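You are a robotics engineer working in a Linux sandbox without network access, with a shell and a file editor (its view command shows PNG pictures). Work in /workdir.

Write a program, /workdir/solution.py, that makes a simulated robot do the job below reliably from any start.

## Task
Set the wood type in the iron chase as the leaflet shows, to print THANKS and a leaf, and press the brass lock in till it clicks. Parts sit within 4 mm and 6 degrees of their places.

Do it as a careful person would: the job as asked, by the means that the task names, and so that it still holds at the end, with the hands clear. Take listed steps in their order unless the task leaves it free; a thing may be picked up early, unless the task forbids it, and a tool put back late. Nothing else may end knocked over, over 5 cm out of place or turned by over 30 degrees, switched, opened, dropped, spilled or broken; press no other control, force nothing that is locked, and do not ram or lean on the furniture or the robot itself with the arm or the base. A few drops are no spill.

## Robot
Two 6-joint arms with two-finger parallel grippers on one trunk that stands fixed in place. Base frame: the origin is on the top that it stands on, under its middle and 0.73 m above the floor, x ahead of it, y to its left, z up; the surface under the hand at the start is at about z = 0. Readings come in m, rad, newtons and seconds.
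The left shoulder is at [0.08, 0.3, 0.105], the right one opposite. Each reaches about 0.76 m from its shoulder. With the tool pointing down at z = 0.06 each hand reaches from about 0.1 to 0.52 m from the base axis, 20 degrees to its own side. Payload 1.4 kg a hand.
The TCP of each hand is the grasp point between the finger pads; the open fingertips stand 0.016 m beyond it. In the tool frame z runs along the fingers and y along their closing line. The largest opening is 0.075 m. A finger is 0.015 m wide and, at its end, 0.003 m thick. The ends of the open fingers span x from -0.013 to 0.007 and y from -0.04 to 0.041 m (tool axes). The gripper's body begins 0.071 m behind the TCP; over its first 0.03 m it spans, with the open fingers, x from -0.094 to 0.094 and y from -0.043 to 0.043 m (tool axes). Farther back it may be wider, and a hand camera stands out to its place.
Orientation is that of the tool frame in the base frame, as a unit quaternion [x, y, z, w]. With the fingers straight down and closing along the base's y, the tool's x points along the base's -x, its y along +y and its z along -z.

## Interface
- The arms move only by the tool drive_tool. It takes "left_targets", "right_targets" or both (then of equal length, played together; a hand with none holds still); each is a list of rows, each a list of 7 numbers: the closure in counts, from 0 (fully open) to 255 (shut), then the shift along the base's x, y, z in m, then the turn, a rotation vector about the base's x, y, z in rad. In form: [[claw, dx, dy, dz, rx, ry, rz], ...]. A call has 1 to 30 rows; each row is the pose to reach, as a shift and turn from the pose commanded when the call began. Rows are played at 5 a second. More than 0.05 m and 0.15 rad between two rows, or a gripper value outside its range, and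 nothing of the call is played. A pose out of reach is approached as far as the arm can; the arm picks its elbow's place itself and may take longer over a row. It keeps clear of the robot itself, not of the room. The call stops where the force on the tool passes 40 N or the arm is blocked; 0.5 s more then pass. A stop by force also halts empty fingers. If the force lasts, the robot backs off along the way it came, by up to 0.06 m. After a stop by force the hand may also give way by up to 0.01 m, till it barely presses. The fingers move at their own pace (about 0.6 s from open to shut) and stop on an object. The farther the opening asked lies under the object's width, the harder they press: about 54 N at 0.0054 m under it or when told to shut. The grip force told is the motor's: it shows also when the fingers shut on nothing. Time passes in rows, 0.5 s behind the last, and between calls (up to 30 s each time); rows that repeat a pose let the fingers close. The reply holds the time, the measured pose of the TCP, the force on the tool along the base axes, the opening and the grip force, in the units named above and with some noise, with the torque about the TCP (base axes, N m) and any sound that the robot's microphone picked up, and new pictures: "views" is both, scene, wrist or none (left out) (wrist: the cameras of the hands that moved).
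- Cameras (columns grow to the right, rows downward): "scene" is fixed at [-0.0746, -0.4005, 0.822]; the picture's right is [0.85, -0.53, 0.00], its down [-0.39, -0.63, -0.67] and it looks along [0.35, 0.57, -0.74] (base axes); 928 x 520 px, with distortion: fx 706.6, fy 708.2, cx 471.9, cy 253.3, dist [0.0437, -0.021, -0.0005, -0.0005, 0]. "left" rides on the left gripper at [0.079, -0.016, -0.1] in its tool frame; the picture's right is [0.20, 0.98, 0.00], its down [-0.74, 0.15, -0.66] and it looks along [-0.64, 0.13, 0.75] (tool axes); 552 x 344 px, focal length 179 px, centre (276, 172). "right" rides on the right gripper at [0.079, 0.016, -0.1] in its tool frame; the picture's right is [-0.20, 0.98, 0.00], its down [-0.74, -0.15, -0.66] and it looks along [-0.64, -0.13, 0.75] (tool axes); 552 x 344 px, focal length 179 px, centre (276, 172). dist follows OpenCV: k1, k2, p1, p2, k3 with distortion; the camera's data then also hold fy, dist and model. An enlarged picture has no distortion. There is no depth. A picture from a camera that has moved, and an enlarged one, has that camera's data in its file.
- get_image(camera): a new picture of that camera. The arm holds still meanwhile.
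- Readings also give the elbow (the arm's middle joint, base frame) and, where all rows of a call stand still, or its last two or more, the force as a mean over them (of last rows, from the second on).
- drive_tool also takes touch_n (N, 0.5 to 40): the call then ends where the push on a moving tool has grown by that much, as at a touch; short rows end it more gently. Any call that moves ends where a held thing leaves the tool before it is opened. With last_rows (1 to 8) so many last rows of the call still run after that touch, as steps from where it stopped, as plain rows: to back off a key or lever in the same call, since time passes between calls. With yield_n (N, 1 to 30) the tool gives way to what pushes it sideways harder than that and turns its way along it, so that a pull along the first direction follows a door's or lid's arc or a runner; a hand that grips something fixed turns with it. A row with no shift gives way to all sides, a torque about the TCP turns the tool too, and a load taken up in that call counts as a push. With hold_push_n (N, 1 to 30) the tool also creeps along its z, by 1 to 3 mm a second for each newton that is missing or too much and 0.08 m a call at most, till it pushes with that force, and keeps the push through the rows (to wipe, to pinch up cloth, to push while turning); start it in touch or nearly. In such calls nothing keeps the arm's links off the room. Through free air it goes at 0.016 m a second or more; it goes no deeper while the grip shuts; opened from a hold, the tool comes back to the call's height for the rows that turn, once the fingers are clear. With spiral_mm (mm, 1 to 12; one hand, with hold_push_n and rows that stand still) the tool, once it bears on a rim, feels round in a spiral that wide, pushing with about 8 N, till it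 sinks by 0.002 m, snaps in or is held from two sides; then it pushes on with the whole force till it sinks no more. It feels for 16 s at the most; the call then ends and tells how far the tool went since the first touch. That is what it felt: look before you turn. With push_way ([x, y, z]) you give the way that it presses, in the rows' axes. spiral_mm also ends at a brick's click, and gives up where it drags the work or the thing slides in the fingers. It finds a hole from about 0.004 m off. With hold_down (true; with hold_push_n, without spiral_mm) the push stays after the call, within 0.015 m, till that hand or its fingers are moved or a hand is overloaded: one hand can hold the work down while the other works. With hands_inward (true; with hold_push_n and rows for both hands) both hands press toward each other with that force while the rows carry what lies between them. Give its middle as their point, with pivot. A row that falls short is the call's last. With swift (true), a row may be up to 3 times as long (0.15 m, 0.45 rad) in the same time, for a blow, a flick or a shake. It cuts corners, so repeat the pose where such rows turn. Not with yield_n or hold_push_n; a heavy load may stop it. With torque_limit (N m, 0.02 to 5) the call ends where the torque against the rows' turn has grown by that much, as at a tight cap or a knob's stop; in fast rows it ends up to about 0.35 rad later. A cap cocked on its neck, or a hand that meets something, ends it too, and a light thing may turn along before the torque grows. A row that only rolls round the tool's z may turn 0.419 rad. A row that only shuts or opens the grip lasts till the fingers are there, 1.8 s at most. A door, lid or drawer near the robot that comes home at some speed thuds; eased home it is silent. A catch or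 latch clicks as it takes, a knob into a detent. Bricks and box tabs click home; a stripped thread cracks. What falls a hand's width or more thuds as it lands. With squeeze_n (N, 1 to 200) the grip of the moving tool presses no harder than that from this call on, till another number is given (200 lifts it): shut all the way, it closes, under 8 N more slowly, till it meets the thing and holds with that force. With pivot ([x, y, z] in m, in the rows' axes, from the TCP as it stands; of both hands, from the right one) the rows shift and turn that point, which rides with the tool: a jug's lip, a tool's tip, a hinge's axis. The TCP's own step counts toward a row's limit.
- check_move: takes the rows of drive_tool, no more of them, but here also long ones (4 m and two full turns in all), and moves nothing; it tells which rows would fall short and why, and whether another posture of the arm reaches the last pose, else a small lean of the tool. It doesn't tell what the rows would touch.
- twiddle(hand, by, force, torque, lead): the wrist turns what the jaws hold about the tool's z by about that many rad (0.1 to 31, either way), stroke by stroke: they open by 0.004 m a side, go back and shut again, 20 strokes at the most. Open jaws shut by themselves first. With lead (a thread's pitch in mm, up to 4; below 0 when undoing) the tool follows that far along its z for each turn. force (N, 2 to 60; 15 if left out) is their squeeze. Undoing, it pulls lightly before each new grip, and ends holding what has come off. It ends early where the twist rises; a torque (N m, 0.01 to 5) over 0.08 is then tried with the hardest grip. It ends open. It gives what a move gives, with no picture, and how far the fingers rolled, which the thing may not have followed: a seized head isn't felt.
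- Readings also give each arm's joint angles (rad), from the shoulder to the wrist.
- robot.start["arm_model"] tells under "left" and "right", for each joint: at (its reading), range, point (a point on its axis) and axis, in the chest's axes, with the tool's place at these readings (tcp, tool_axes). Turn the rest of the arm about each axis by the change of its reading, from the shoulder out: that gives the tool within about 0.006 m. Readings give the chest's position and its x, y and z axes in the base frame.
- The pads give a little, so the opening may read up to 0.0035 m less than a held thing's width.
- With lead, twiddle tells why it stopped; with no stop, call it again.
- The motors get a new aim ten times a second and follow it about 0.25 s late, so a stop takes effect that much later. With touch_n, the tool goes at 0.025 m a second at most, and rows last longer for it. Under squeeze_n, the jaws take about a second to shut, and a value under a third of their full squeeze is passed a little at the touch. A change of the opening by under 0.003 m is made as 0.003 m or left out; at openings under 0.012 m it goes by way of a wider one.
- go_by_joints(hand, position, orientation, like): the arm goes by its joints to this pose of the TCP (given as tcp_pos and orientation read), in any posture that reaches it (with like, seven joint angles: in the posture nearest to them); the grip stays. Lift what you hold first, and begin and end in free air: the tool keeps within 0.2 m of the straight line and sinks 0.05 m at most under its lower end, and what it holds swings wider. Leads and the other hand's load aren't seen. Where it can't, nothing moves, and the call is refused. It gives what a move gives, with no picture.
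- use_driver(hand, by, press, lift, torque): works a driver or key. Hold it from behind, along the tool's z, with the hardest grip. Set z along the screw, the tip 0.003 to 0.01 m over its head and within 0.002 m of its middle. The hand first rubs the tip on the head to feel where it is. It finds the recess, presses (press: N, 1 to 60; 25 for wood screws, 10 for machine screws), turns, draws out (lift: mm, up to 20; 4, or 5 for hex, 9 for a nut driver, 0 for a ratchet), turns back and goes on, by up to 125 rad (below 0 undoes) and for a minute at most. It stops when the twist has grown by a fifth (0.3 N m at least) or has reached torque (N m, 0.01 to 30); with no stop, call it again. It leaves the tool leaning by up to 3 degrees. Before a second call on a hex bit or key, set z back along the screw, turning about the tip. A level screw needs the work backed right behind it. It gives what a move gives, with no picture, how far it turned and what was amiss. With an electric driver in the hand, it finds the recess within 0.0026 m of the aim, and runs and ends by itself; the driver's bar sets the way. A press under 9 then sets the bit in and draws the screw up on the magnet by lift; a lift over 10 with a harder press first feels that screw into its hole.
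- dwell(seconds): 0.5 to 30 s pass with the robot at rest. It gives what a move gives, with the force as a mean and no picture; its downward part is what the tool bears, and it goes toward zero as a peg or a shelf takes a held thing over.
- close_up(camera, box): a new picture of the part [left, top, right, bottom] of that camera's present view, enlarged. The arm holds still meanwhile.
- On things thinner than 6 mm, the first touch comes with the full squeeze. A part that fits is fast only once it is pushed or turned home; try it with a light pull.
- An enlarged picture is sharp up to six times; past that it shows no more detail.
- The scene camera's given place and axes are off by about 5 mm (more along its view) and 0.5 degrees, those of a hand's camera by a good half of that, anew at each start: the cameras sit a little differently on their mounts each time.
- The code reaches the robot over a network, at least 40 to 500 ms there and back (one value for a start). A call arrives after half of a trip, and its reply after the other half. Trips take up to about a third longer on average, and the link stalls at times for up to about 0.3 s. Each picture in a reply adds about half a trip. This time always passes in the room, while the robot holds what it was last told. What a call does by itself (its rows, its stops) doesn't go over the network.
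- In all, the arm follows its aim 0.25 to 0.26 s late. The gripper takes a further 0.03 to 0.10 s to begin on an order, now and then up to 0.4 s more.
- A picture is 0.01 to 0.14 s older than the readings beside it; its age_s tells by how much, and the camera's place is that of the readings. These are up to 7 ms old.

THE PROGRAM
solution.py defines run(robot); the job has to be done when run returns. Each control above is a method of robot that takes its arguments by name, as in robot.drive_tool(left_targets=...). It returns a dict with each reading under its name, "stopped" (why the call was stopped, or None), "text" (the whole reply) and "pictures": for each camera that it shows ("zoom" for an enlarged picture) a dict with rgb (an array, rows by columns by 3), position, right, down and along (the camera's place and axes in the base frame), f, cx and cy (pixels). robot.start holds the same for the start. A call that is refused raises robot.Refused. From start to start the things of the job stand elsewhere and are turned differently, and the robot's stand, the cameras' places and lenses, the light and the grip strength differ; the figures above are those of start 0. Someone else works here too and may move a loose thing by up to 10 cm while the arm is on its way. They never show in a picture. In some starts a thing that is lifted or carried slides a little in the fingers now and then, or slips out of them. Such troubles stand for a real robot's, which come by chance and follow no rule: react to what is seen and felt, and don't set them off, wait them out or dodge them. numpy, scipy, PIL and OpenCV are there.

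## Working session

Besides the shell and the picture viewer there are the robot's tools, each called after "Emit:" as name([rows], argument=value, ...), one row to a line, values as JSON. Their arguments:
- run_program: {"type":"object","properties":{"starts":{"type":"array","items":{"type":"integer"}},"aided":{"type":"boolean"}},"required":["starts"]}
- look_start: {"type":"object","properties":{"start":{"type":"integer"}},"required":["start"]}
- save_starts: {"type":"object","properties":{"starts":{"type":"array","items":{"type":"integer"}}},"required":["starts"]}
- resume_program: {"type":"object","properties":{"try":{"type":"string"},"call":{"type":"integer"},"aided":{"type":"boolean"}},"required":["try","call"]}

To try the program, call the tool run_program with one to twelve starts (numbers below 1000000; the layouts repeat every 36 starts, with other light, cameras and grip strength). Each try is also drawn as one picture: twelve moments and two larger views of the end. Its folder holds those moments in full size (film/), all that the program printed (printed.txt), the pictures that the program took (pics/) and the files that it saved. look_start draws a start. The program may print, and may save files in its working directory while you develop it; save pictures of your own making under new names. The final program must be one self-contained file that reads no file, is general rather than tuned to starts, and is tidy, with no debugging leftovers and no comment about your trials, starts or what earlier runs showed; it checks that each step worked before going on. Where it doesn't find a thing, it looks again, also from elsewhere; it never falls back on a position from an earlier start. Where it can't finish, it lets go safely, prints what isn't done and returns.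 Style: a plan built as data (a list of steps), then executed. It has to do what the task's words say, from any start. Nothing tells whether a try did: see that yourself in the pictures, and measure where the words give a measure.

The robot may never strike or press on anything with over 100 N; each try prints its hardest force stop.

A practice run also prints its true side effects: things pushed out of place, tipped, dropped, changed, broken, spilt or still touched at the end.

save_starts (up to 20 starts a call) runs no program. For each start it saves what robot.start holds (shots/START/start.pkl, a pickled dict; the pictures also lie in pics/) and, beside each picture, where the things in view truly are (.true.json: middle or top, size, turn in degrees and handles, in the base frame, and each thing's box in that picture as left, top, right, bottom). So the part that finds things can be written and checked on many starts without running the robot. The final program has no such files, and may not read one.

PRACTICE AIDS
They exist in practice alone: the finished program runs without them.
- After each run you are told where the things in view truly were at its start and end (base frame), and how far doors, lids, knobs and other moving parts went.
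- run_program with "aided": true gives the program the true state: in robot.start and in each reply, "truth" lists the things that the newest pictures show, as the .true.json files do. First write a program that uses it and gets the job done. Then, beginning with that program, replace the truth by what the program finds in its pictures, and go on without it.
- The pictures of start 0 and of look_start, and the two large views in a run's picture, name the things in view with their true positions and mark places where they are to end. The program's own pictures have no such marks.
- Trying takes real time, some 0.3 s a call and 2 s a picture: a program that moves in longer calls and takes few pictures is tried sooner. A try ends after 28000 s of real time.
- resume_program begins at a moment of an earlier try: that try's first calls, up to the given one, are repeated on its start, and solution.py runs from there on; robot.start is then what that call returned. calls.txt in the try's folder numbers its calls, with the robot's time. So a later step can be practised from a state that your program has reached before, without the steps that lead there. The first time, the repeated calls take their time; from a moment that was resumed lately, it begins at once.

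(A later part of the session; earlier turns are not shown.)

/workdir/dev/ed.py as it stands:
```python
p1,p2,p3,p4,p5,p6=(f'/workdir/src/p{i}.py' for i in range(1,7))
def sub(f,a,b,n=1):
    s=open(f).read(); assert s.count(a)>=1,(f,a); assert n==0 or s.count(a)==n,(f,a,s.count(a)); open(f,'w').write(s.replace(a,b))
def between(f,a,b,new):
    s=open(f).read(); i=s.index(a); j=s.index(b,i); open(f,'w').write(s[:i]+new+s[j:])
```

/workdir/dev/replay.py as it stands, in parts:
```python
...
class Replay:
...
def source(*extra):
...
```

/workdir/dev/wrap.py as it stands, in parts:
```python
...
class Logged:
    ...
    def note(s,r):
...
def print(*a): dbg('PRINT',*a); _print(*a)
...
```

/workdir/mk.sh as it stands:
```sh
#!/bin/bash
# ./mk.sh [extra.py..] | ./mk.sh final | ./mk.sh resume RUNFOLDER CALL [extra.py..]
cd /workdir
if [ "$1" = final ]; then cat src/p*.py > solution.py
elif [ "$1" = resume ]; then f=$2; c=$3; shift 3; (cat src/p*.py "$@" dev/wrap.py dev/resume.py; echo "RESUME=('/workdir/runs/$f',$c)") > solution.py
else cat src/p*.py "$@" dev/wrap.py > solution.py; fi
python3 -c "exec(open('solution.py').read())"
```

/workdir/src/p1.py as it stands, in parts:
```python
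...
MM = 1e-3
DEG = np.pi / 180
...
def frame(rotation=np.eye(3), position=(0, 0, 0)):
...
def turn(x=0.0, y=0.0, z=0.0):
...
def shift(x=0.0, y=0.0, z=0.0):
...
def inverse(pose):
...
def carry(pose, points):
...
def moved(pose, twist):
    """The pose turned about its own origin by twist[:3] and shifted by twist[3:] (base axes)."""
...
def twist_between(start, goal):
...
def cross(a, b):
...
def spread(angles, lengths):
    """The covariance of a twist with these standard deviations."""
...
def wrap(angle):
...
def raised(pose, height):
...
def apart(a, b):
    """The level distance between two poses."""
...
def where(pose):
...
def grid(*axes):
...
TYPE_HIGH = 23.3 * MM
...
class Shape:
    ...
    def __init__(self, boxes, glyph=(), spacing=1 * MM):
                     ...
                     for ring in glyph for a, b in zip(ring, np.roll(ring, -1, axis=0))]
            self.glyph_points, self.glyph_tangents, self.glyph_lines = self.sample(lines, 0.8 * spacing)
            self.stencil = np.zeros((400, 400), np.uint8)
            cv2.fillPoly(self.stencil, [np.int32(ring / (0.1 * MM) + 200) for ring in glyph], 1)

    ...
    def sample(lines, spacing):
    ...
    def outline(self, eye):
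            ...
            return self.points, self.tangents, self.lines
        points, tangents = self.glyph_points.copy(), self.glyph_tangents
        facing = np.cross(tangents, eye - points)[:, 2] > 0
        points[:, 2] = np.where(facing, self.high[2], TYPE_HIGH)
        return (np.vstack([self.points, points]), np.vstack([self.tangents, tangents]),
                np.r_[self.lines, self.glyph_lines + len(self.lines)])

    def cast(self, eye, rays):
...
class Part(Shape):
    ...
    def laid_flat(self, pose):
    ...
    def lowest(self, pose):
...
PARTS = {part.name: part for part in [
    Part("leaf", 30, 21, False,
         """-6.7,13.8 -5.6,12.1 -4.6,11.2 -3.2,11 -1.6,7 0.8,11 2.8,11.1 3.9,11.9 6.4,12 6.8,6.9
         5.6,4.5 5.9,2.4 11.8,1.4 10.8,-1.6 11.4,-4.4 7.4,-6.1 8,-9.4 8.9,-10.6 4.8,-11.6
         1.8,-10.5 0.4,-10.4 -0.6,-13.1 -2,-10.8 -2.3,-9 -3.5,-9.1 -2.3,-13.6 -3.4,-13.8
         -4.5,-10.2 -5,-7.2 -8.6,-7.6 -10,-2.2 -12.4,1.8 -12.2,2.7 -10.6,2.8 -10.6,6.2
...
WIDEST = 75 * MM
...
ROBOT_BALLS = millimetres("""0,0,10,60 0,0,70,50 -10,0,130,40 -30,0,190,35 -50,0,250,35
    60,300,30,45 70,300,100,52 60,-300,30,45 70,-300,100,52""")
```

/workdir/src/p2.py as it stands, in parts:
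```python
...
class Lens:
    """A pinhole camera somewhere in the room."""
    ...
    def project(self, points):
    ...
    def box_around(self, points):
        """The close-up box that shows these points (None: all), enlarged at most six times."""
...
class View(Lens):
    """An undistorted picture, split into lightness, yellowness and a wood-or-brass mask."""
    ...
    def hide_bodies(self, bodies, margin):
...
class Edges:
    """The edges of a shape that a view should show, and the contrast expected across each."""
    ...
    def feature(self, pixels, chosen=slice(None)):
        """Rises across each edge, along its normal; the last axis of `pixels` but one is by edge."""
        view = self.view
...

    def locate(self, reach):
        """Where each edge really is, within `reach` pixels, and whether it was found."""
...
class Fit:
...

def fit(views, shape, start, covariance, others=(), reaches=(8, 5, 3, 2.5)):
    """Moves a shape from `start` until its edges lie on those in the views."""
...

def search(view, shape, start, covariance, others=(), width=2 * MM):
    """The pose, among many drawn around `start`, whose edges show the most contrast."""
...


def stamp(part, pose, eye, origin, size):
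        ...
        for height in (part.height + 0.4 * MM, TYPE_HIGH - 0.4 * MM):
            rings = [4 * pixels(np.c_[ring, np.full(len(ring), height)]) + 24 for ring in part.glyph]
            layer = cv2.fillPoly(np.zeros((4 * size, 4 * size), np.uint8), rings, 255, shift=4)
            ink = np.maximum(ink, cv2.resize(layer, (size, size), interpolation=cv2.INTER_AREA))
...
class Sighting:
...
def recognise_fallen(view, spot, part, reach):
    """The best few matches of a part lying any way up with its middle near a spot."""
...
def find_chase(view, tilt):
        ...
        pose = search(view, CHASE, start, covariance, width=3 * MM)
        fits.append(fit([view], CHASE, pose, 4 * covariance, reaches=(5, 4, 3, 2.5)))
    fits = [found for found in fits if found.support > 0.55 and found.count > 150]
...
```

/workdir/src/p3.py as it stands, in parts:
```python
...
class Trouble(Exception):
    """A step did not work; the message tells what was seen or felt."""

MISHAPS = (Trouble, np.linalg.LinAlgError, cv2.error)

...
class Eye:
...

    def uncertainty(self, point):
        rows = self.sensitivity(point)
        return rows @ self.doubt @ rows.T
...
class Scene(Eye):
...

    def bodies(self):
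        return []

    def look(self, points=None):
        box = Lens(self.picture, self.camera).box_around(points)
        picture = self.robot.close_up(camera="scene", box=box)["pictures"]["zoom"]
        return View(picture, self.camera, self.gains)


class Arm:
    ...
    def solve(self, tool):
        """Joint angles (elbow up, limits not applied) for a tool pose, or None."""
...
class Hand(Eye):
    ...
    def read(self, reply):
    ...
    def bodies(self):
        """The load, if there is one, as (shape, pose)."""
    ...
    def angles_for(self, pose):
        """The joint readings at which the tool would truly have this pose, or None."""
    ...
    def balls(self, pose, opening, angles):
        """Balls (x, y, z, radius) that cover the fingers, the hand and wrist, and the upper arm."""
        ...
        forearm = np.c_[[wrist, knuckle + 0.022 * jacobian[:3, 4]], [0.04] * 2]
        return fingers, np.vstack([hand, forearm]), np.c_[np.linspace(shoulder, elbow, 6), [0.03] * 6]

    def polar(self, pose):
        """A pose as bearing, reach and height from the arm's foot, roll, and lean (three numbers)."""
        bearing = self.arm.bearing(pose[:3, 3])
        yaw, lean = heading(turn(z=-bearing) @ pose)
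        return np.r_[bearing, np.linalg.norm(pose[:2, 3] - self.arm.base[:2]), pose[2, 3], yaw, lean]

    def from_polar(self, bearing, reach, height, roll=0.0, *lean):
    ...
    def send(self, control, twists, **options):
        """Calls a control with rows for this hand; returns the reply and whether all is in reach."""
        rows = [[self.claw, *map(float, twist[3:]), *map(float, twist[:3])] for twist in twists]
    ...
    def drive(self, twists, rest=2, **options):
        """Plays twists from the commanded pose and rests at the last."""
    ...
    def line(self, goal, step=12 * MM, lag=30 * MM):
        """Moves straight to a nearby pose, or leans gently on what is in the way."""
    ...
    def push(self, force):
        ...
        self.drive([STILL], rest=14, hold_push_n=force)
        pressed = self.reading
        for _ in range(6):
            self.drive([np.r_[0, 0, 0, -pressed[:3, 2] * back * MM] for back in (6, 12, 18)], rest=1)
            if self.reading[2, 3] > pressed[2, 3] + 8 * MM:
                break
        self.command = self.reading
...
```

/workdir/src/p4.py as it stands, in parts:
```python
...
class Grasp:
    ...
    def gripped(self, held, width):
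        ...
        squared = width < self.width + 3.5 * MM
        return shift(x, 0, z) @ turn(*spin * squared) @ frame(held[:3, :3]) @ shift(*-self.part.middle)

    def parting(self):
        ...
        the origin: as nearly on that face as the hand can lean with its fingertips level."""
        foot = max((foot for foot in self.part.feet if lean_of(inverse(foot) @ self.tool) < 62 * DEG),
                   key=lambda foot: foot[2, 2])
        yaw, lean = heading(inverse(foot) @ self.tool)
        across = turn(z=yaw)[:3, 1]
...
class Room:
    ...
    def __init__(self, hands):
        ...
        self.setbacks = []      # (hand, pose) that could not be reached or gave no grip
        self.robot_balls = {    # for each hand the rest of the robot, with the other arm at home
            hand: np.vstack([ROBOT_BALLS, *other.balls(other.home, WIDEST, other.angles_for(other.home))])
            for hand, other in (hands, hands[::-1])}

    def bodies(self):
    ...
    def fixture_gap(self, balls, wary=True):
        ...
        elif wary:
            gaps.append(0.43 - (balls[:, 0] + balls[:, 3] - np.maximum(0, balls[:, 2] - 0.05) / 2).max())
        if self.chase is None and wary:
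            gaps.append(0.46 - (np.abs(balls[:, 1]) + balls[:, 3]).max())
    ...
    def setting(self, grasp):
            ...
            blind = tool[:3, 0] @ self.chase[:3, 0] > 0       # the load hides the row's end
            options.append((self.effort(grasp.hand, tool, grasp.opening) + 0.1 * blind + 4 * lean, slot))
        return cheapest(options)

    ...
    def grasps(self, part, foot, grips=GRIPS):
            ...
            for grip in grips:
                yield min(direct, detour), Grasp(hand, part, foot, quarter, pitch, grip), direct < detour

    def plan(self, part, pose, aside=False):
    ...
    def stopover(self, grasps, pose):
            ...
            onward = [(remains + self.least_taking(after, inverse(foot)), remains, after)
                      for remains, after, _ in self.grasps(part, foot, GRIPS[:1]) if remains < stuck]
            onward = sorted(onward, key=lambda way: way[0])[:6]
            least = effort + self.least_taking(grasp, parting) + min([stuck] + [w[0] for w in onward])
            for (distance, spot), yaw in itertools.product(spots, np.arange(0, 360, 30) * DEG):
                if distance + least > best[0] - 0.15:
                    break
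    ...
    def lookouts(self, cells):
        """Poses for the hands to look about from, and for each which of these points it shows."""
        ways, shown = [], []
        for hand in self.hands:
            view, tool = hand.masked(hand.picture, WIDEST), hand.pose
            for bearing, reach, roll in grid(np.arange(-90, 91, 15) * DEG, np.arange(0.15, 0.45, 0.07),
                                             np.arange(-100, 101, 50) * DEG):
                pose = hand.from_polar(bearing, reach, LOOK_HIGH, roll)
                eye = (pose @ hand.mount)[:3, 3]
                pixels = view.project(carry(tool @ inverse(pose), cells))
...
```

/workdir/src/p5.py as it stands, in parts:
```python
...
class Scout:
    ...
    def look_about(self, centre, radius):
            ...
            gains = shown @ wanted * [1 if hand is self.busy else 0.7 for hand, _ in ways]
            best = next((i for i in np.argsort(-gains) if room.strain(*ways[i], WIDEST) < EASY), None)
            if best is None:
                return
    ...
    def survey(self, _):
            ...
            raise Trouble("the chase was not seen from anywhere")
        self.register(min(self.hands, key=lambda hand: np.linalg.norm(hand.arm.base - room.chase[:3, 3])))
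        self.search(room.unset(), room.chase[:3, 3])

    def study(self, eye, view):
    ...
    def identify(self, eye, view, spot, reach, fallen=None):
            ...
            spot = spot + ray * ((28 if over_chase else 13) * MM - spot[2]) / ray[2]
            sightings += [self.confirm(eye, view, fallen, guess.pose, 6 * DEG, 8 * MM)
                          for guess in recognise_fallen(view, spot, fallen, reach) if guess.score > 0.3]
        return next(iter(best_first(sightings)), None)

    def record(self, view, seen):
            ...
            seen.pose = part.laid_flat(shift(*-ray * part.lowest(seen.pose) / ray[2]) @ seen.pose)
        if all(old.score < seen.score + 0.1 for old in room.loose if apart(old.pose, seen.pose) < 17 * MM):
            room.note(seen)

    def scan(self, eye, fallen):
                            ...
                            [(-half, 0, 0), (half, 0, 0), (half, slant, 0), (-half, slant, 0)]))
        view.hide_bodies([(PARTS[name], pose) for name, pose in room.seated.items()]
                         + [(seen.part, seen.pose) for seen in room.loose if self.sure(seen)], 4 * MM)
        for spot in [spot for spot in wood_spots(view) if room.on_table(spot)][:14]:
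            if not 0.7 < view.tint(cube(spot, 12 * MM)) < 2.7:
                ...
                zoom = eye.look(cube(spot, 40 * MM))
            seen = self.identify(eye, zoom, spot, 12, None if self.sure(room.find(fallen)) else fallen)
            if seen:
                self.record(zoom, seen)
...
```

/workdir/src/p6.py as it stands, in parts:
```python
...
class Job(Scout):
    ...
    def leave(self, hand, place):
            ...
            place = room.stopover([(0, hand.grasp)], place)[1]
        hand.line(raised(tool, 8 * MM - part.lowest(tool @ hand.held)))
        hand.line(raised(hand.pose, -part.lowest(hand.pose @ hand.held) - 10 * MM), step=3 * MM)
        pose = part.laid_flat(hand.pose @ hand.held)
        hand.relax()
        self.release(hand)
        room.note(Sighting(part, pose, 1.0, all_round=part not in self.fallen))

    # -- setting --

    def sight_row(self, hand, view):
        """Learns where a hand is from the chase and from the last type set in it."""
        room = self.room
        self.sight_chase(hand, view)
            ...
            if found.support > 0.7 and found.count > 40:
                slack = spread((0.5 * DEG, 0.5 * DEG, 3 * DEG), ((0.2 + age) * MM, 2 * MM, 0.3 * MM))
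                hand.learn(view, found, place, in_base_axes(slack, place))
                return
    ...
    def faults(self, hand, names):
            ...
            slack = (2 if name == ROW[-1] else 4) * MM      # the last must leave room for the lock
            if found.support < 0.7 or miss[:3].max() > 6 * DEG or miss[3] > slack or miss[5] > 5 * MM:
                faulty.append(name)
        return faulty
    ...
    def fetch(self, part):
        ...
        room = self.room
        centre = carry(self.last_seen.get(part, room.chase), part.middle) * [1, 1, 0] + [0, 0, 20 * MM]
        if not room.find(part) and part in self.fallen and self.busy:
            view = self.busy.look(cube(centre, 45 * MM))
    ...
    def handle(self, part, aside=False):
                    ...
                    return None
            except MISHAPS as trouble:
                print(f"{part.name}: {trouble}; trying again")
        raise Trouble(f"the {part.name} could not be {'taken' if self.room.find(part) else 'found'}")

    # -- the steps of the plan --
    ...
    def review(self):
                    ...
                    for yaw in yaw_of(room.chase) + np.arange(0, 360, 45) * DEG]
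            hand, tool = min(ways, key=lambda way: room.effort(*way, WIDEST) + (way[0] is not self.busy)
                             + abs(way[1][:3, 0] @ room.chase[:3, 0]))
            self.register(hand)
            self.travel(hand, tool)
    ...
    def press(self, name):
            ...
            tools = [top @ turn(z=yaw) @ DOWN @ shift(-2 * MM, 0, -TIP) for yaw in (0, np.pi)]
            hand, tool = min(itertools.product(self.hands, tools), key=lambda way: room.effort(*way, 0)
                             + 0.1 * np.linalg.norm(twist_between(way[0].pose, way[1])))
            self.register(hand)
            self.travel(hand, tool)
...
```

```bash
cd /workdir && cat > /tmp/tidy.py <<'E'
exec(open('/workdir/dev/ed.py').read())
# p1
sub(p1,"""            self.glyph_points, self.glyph_tangents, self.glyph_lines = self.sample(lines, 0.8 * spacing)
""","""            self.glyph_edges = self.sample(lines, 0.8 * spacing)
""")
sub(p1,"""        points, tangents = self.glyph_points.copy(), self.glyph_tangents
        facing = np.cross(tangents, eye - points)[:, 2] > 0
        points[:, 2] = np.where(facing, self.high[2], TYPE_HIGH)
        return (np.vstack([self.points, points]), np.vstack([self.tangents, tangents]),
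                np.r_[self.lines, self.glyph_lines + len(self.lines)])
""","""        points, tangents, lines = self.glyph_edges
        facing = np.cross(tangents, eye - points)[:, 2] > 0
        points = np.c_[points[:, :2], np.where(facing, self.high[2], TYPE_HIGH)]
        return (np.vstack([self.points, points]), np.vstack([self.tangents, tangents]),
                np.r_[self.lines, lines + len(self.lines)])
""")
# p2
sub(p2,'''"""Rises across each edge, along its normal; the last axis of `pixels` but one is by edge."""''',
 '''"""A value that rises along each edge's normal, at pixels given as (..., edge, 2)."""''')
between(p2,"def fit(views, shape","def search(view",'''def fit(view, shape, start, covariance, others=(), reaches=(8, 5, 3, 2.5)):
    """Moves a shape from `start` until its edges lie on those in the view."""
    pose, prior = start, np.linalg.inv(covariance)
    for reach in reaches:
        edges = Edges(view, shape, pose, others)
        targets, found = edges.locate(reach)
        found &= ~(edges.faint & (reach > 4))
        for _ in range(4):
            points = carry(pose, edges.local)
            pixels = view.project(points)
            miss = ((targets - pixels) * edges.normal).sum(1)
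            slant = ((pixels - view.centre) * edges.normal).sum(1)
            depth = (points - view.eye) @ view.pose[:3, 2]
            push = np.c_[view.f * edges.normal, -slant] @ view.pose[:3, :3].T / depth[:, None]
            rows = np.c_[np.cross(points - pose[:3, 3], push), push]
            weight = found / (1 + (miss / (0.25 * reach)) ** 2) ** 2 / (0.5 * reach) ** 2
            # The points of one straight edge share a bias, which limits what they tell together.
            shares = edges.members * weight
            bias = 0.3 ** 2 + (0.12 * MM * view.f / np.linalg.norm(pose[:3, 3] - view.eye)) ** 2
            common = shares @ rows
            freed = common.T / (shares.sum(1) + 1 / bias)
            information = rows.T @ (rows * weight[:, None]) - freed @ common
            pull = rows.T @ (weight * miss) - freed @ (shares @ miss)
            pose = moved(pose, np.linalg.solve(information + prior,
                                               pull + prior @ twist_between(pose, start)))
    hits = int((found & (np.abs(miss) < 1.2) & ~edges.faint).sum())
    middle = np.vstack([np.zeros(3), edges.local[found]]).mean(0)
    return Fit(pose, information, hits / max((~edges.faint).sum(), 1), hits, carry(pose, middle))


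''')
sub(p2,"""            rings = [4 * pixels(np.c_[ring, np.full(len(ring), height)]) + 24 for ring in part.glyph]
""","""            rings = [4 * pixels(np.insert(ring, 2, height, axis=1)) + 24 for ring in part.glyph]
""")
for f in (p2,p5,p6): sub(f,"fit([view],","fit(view,",0)
# p3
sub(p3,"MISHAPS = (Trouble, np.linalg.LinAlgError, cv2.error)","MISHAPS = (Trouble, ValueError, IndexError, cv2.error)")
sub(p3,"""        return fingers, np.vstack([hand, forearm]), np.c_[np.linspace(shoulder, elbow, 6), [0.03] * 6]
""","""        upper_arm = np.c_[np.linspace(shoulder, elbow, 6), [0.03] * 6]
        return fingers, np.vstack([hand, forearm]), upper_arm
""")
sub(p3,'''"""A pose as bearing, reach and height from the arm's foot, roll, and lean (three numbers)."""''',
 '''"""A pose as bearing, reach and height from the arm's foot, then its roll and its lean."""''')
sub(p3,"""        return np.r_[bearing, np.linalg.norm(pose[:2, 3] - self.arm.base[:2]), pose[2, 3], yaw, lean]
""","""        reach = np.linalg.norm(pose[:2, 3] - self.arm.base[:2])
        return np.r_[bearing, reach, pose[2, 3], yaw, lean]
""")
sub(p3,'''"""Calls a control with rows for this hand; returns the reply and whether all is in reach."""''',
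 '''"""Gives a control rows for this hand; returns the reply and whether all is in reach."""''')
sub(p3,"""        pressed = self.reading
        for _ in range(6):
            self.drive([np.r_[0, 0, 0, -pressed[:3, 2] * back * MM] for back in (6, 12, 18)], rest=1)
""","""        pressed = self.reading
        back = np.r_[0, 0, 0, -6 * MM * pressed[:3, 2]]
        for _ in range(6):
            self.drive([back, 2 * back, 3 * back], rest=1)
""")
# p4
sub(p4,"""        return shift(x, 0, z) @ turn(*spin * squared) @ frame(held[:3, :3]) @ shift(*-self.part.middle)
""","""        return (shift(x, 0, z) @ turn(*spin * squared) @ frame(held[:3, :3])
                @ shift(*-self.part.middle))
""")
sub(p4,"""        foot = max((foot for foot in self.part.feet if lean_of(inverse(foot) @ self.tool) < 62 * DEG),
                   key=lambda foot: foot[2, 2])
""","""        feet = [foot for foot in self.part.feet if lean_of(inverse(foot) @ self.tool) < 62 * DEG]
        foot = max(feet, key=lambda foot: foot[2, 2])
""")
sub(p4,"""        self.robot_balls = {    # for each hand the rest of the robot, with the other arm at home
            hand: np.vstack([ROBOT_BALLS, *other.balls(other.home, WIDEST, other.angles_for(other.home))])
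            for hand, other in (hands, hands[::-1])}
""","""        self.robot_balls = {}   # for each hand the rest of the robot, with the other arm at home
        for hand, other in (hands, hands[::-1]):
            resting = other.balls(other.home, WIDEST, other.angles_for(other.home))
            self.robot_balls[hand] = np.vstack([ROBOT_BALLS, *resting])
""")
sub(p4,"""            gaps.append(0.43 - (balls[:, 0] + balls[:, 3] - np.maximum(0, balls[:, 2] - 0.05) / 2).max())
""","""            ahead = balls[:, 0] + balls[:, 3] - np.maximum(0, balls[:, 2] - 0.05) / 2
            gaps.append(0.43 - ahead.max())
""")
sub(p4,"""            options.append((self.effort(grasp.hand, tool, grasp.opening) + 0.1 * blind + 4 * lean, slot))
""","""            effort = self.effort(grasp.hand, tool, grasp.opening)
            options.append((effort + 0.1 * blind + 4 * lean, slot))
""")
sub(p4,"""                yield min(direct, detour), Grasp(hand, part, foot, quarter, pitch, grip), direct < detour
""","""                grasp = Grasp(hand, part, foot, quarter, pitch, grip)
                yield min(direct, detour), grasp, direct < detour
""")
sub(p4,"""            least = effort + self.least_taking(grasp, parting) + min([stuck] + [w[0] for w in onward])
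""","""            least = effort + self.least_taking(grasp, parting)
            least += min([stuck] + [way[0] for way in onward])
""")
sub(p4,"""                      for remains, after, _ in self.grasps(part, foot, GRIPS[:1]) if remains < stuck]
""","""                      for remains, after, _ in self.grasps(part, foot, GRIPS[:1])
                      if remains < stuck]
""")
sub(p4,"""        ways, shown = [], []
        for hand in self.hands:
            view, tool = hand.masked(hand.picture, WIDEST), hand.pose
            for bearing, reach, roll in grid(np.arange(-90, 91, 15) * DEG, np.arange(0.15, 0.45, 0.07),
                                             np.arange(-100, 101, 50) * DEG):
""","""        ways, shown = [], []
        stances = grid(np.arange(-90, 91, 15) * DEG, np.arange(0.15, 0.45, 0.07),
                       np.arange(-100, 101, 50) * DEG)
        for hand in self.hands:
            view, tool = hand.masked(hand.picture, WIDEST), hand.pose
            for bearing, reach, roll in stances:
""")
# p5
sub(p5,"""            best = next((i for i in np.argsort(-gains) if room.strain(*ways[i], WIDEST) < EASY), None)
""","""            easy = (i for i in np.argsort(-gains) if room.strain(*ways[i], WIDEST) < EASY)
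            best = next(easy, None)
""")
sub(p5,"""        self.register(min(self.hands, key=lambda hand: np.linalg.norm(hand.arm.base - room.chase[:3, 3])))
        self.search(room.unset(), room.chase[:3, 3])
""","""        middle = room.chase[:3, 3]
        self.register(min(self.hands, key=lambda hand: np.linalg.norm(hand.arm.base - middle)))
        self.search(room.unset(), middle)
""")
sub(p5,"""            sightings += [self.confirm(eye, view, fallen, guess.pose, 6 * DEG, 8 * MM)
                          for guess in recognise_fallen(view, spot, fallen, reach) if guess.score > 0.3]
""","""            sightings += [self.confirm(eye, view, fallen, guess.pose, 6 * DEG, 8 * MM)
                          for guess in recognise_fallen(view, spot, fallen, reach)
                          if guess.score > 0.3]
""")
sub(p5,"""        if all(old.score < seen.score + 0.1 for old in room.loose if apart(old.pose, seen.pose) < 17 * MM):
""","""        rivals = [old for old in room.loose if apart(old.pose, seen.pose) < 17 * MM]
        if all(old.score < seen.score + 0.1 for old in rivals):
""")
sub(p5,"""        view.hide_bodies([(PARTS[name], pose) for name, pose in room.seated.items()]
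                         + [(seen.part, seen.pose) for seen in room.loose if self.sure(seen)], 4 * MM)
""","""        known = [(seen.part, seen.pose) for seen in room.loose if self.sure(seen)]
        known += [(PARTS[name], pose) for name, pose in room.seated.items()]
        view.hide_bodies(known, 4 * MM)
""")
sub(p5,"""            seen = self.identify(eye, zoom, spot, 12, None if self.sure(room.find(fallen)) else fallen)
""","""            missing = None if self.sure(room.find(fallen)) else fallen
            seen = self.identify(eye, zoom, spot, 12, missing)
""")
# p6
sub(p6,"""                slack = spread((0.5 * DEG, 0.5 * DEG, 3 * DEG), ((0.2 + age) * MM, 2 * MM, 0.3 * MM))
""","""                slack = spread(np.array([0.5, 0.5, 3]) * DEG, np.array([0.2 + age, 2, 0.3]) * MM)
""")
sub(p6,"""            if found.support < 0.7 or miss[:3].max() > 6 * DEG or miss[3] > slack or miss[5] > 5 * MM:
""","""            amiss = miss[:3].max() > 6 * DEG or miss[3] > slack or miss[5] > 5 * MM
            if found.support < 0.7 or amiss:
""")
sub(p6,"""        centre = carry(self.last_seen.get(part, room.chase), part.middle) * [1, 1, 0] + [0, 0, 20 * MM]
""","""        centre = np.r_[carry(self.last_seen.get(part, room.chase), part.middle)[:2], 20 * MM]
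""")
sub(p6,"""        raise Trouble(f"the {part.name} could not be {'taken' if self.room.find(part) else 'found'}")
""","""        failed = "taken" if self.room.find(part) else "found"
        raise Trouble(f"the {part.name} could not be {failed}")
""")
sub(p6,"""            hand, tool = min(ways, key=lambda way: room.effort(*way, WIDEST) + (way[0] is not self.busy)
                             + abs(way[1][:3, 0] @ room.chase[:3, 0]))
""","""            hand, tool = min(ways, key=lambda way: room.effort(*way, WIDEST)
                             + (way[0] is not self.busy) + abs(way[1][:3, 0] @ room.chase[:3, 0]))
""")
sub(p6,"""            hand, tool = min(itertools.product(self.hands, tools), key=lambda way: room.effort(*way, 0)
                             + 0.1 * np.linalg.norm(twist_between(way[0].pose, way[1])))
""","""            ways = itertools.product(self.hands, tools)
            hand, tool = min(ways, key=lambda way: room.effort(*way, 0)
                             + 0.1 * np.linalg.norm(twist_between(way[0].pose, way[1])))
""")
E
python3 /tmp/tidy.py && ./mk.sh final && awk 'length>100 {print FILENAME": "FNR": "length}' src/p*.py; cat dev/replay.py; ls runs | tail -8
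```

```text
"""offline replay of a run: R=Replay(folder); g=program(folder or None)"""
import pickle,glob,sys,os,json,numpy as np,cv2
class End(BaseException): pass
class Replay:
    class Refused(Exception): pass
    def __init__(s,folder,stop=None):
        s.log=pickle.load(open(folder+'/log.pkl','rb')); s.i=0; s.stop=stop
        files=sorted(glob.glob(folder+'/pics/*.png')); s.files={}; left={}
        for f in files: left.setdefault(f.rsplit('_',1)[1][:-4],[]).append(f)
        for i,(n,kw,r) in enumerate(s.log):
            for c in r['pictures']: s.files[i,c]=left[c].pop(0)
        s.start=s.reply(0)
    def reply(s,i):
        r=dict(s.log[i][2]); r['pictures']={c:dict(p,rgb=cv2.imread(s.files[i,c])[...,::-1].copy()) for c,p in r['pictures'].items()}; return r
    def __getattr__(s,name):
        def f(**kw):
            s.i+=1
            if s.i>=len(s.log) or s.log[s.i][0]!=name or (s.stop and s.i>s.stop): raise End(f'{s.i} {name}')
            return s.reply(s.i)
        return f
def source(*extra):
    return ''.join(open(f).read() for f in sorted(glob.glob('/workdir/src/p*.py'))+list(extra))
def overlay(g,view,bodies,scale=2,others=(),crop=None):
    im=cv2.resize(view.rgb[...,::-1],None,fx=scale,fy=scale,interpolation=cv2.INTER_CUBIC)
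    im[cv2.resize(view.clear,im.shape[1::-1])<.5]//=2
    for shape,pose in bodies:
        e=g['Edges'](view,shape,pose,[b for b in list(bodies)+list(others) if b[0] is not shape]); t,ok=e.locate(2.5)
        for p,q,k,f in zip(e.pixels,t,ok,e.faint):
            good=k and np.linalg.norm(p-q)<1.2
            cv2.circle(im,tuple(np.int32(((p+.5)*scale-.5)*16)),16,((255,200,0) if f else (0,255,0)) if good else ((255,0,255) if f else (0,0,255)),-1,cv2.LINE_AA,4)
    return im
def keep_rgb(g):
    init=g['View'].__init__
    def wrapped(s,picture,*a,**k): init(s,picture,*a,**k); s.rgb=picture['rgb']
    g['View'].__init__=wrapped
023_start1
023_start10
023_start18
023_start19
023_start4
023_start7
024_start11
024_start18
```

```bash
cd /workdir && cat > /tmp/tidy2.py <<'E'
exec(open('/workdir/dev/ed.py').read())
sub(p6,"""        hand.line(raised(tool, 8 * MM - part.lowest(tool @ hand.held)))
        hand.line(raised(hand.pose, -part.lowest(hand.pose @ hand.held) - 10 * MM), step=3 * MM)
        pose = part.laid_flat(hand.pose @ hand.held)
        hand.relax()
        self.release(hand)
        room.note(Sighting(part, pose, 1.0, all_round=part not in self.fallen))
""","""        hand.line(raised(tool, 8 * MM - part.lowest(tool @ hand.held)))
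        self.put_down(hand)

    def put_down(self, hand):
        \"\"\"Lowers the load straight down till it stands, and lets go.\"\"\"
        part = hand.load
        hand.line(raised(hand.pose, -part.lowest(hand.pose @ hand.held) - 10 * MM), step=3 * MM)
        pose = part.laid_flat(hand.pose @ hand.held)
        hand.relax()
        self.release(hand)
        self.room.note(Sighting(part, pose, 1.0, all_round=part not in self.fallen))
""")
sub(p6,"""        for _ in range(4):
            try:
                self.recover()
                if self.busy:
""","""        for tries_left in range(4, -1, -1):
            try:
                if not tries_left and self.busy and self.busy.holds():
                    self.put_down(self.busy)
                self.recover()
                if self.busy:
""")
sub(p6,"""    except MISHAPS as trouble:
        left = """,'''    except Exception as trouble:
        left = ''')
sub(p3,'''    def uncertainty(self, point):
''','''    def close_up(self, name, points):
        """A new picture from this camera that shows these points (None: its whole field)."""
        box = Lens(self.picture, self.camera).box_around(points)
        try:
            return self.robot.close_up(camera=name, box=box)["pictures"]["zoom"]
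        except self.robot.Refused as refusal:
            raise Trouble(f"a picture of the {name} camera was refused: {refusal}") from None

    def uncertainty(self, point):
''')
sub(p3,'''    def bodies(self):
        return []

    def look(self, points=None):
        box = Lens(self.picture, self.camera).box_around(points)
        picture = self.robot.close_up(camera="scene", box=box)["pictures"]["zoom"]
        return View(picture, self.camera, self.gains)
''','''    def look(self, points=None):
        return View(self.close_up("scene", points), self.camera, self.gains)
''')
sub(p3,'''        box = Lens(self.picture, self.camera).box_around(points)
        picture = self.robot.close_up(camera=self.side, box=box)["pictures"]["zoom"]
        return self.masked(picture, self.opening)
''','''        return self.masked(self.close_up(self.side, points), self.opening)
''')
E
python3 /tmp/tidy2.py; grep -n "\.bodies()" src/*.py; cat dev/inject2.py; cat > dev/same.py <<'E'
"""replays a run with the present source and tells whether it gives the same calls"""
import sys; exec(open('/workdir/dev/replay.py').read())
folder=sys.argv[1]; R=Replay('/workdir/runs/'+folder)
worst=[0]
class Cmp:
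    start=R.start; Refused=R.Refused
    def __getattr__(s,name):
        def f(**kw):
            r=getattr(R,name)(**kw); old=R.log[R.i][1]
            for k,v in kw.items():
                if isinstance(v,str): assert v==old[k]
                else:
                    a,b=np.array(v,float),np.array(old[k],float)
                    if a.shape!=b.shape: print('shape',R.i,name,k); continue
                    worst[0]=max(worst[0],np.abs(a-b).max())
            return r
        return f
g={'OFFLINE':True}; exec(source(*sys.argv[2:],'/workdir/dev/wrap.py'),g)
try: g['run'](Cmp())
except End as e: print('End',e)
print(folder,R.i,len(R.log),'worst',worst)
E
time python3 dev/same.py 024_start11 /workdir/dev/inject2.py
```

```text
src/p4.py:111:        return [(shape, place) for shape, place in self.bodies()
src/p5.py:155:        found = locate(view, CHASE, chase, covariance, self.room.bodies()[1:] + hand.bodies())
src/p5.py:166:        view.hide_bodies(hand.bodies(), 2 * MM)
src/p6.py:123:        view.hide_bodies(hand.bodies(), 6 * MM)
src/p6.py:156:            found = locate(view, PARTS[name], place, covariance, room.around(place) + hand.bodies())


# ---- dev: false faults ----
_review=Job.review; _once=[]
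def review(j):
    r=_review(j)
    if not _once: _once.append(1); return ['A']
    return r
Job.review=review
_push=Hand.push; _p=[]
def push(h,f):
    _p.append(1); return _push(h,f if len(_p)>1 else 2)
Hand.push=push
Setting anew from the A on
The type is set and the lock has clicked home.
024_start11 658 659 worst [np.float64(1.734723475976807e-18)]
real	0m36.881s
user	0m42.663s
sys	0m0.384s
```

```bash
cd /workdir && awk 'length>100 {print FILENAME": "FNR": "length}' src/p*.py; ./mk.sh && cat dev/brief.sh
```

```text
#!/bin/bash
# brief view of dbg
for f in "$@"; do echo "## $f"; grep -E 'PRINT|STOPPED|TEXT|PUSH|plan|cpu|Error|File' runs/$f/dbg.txt | cut -c1-150; done
```

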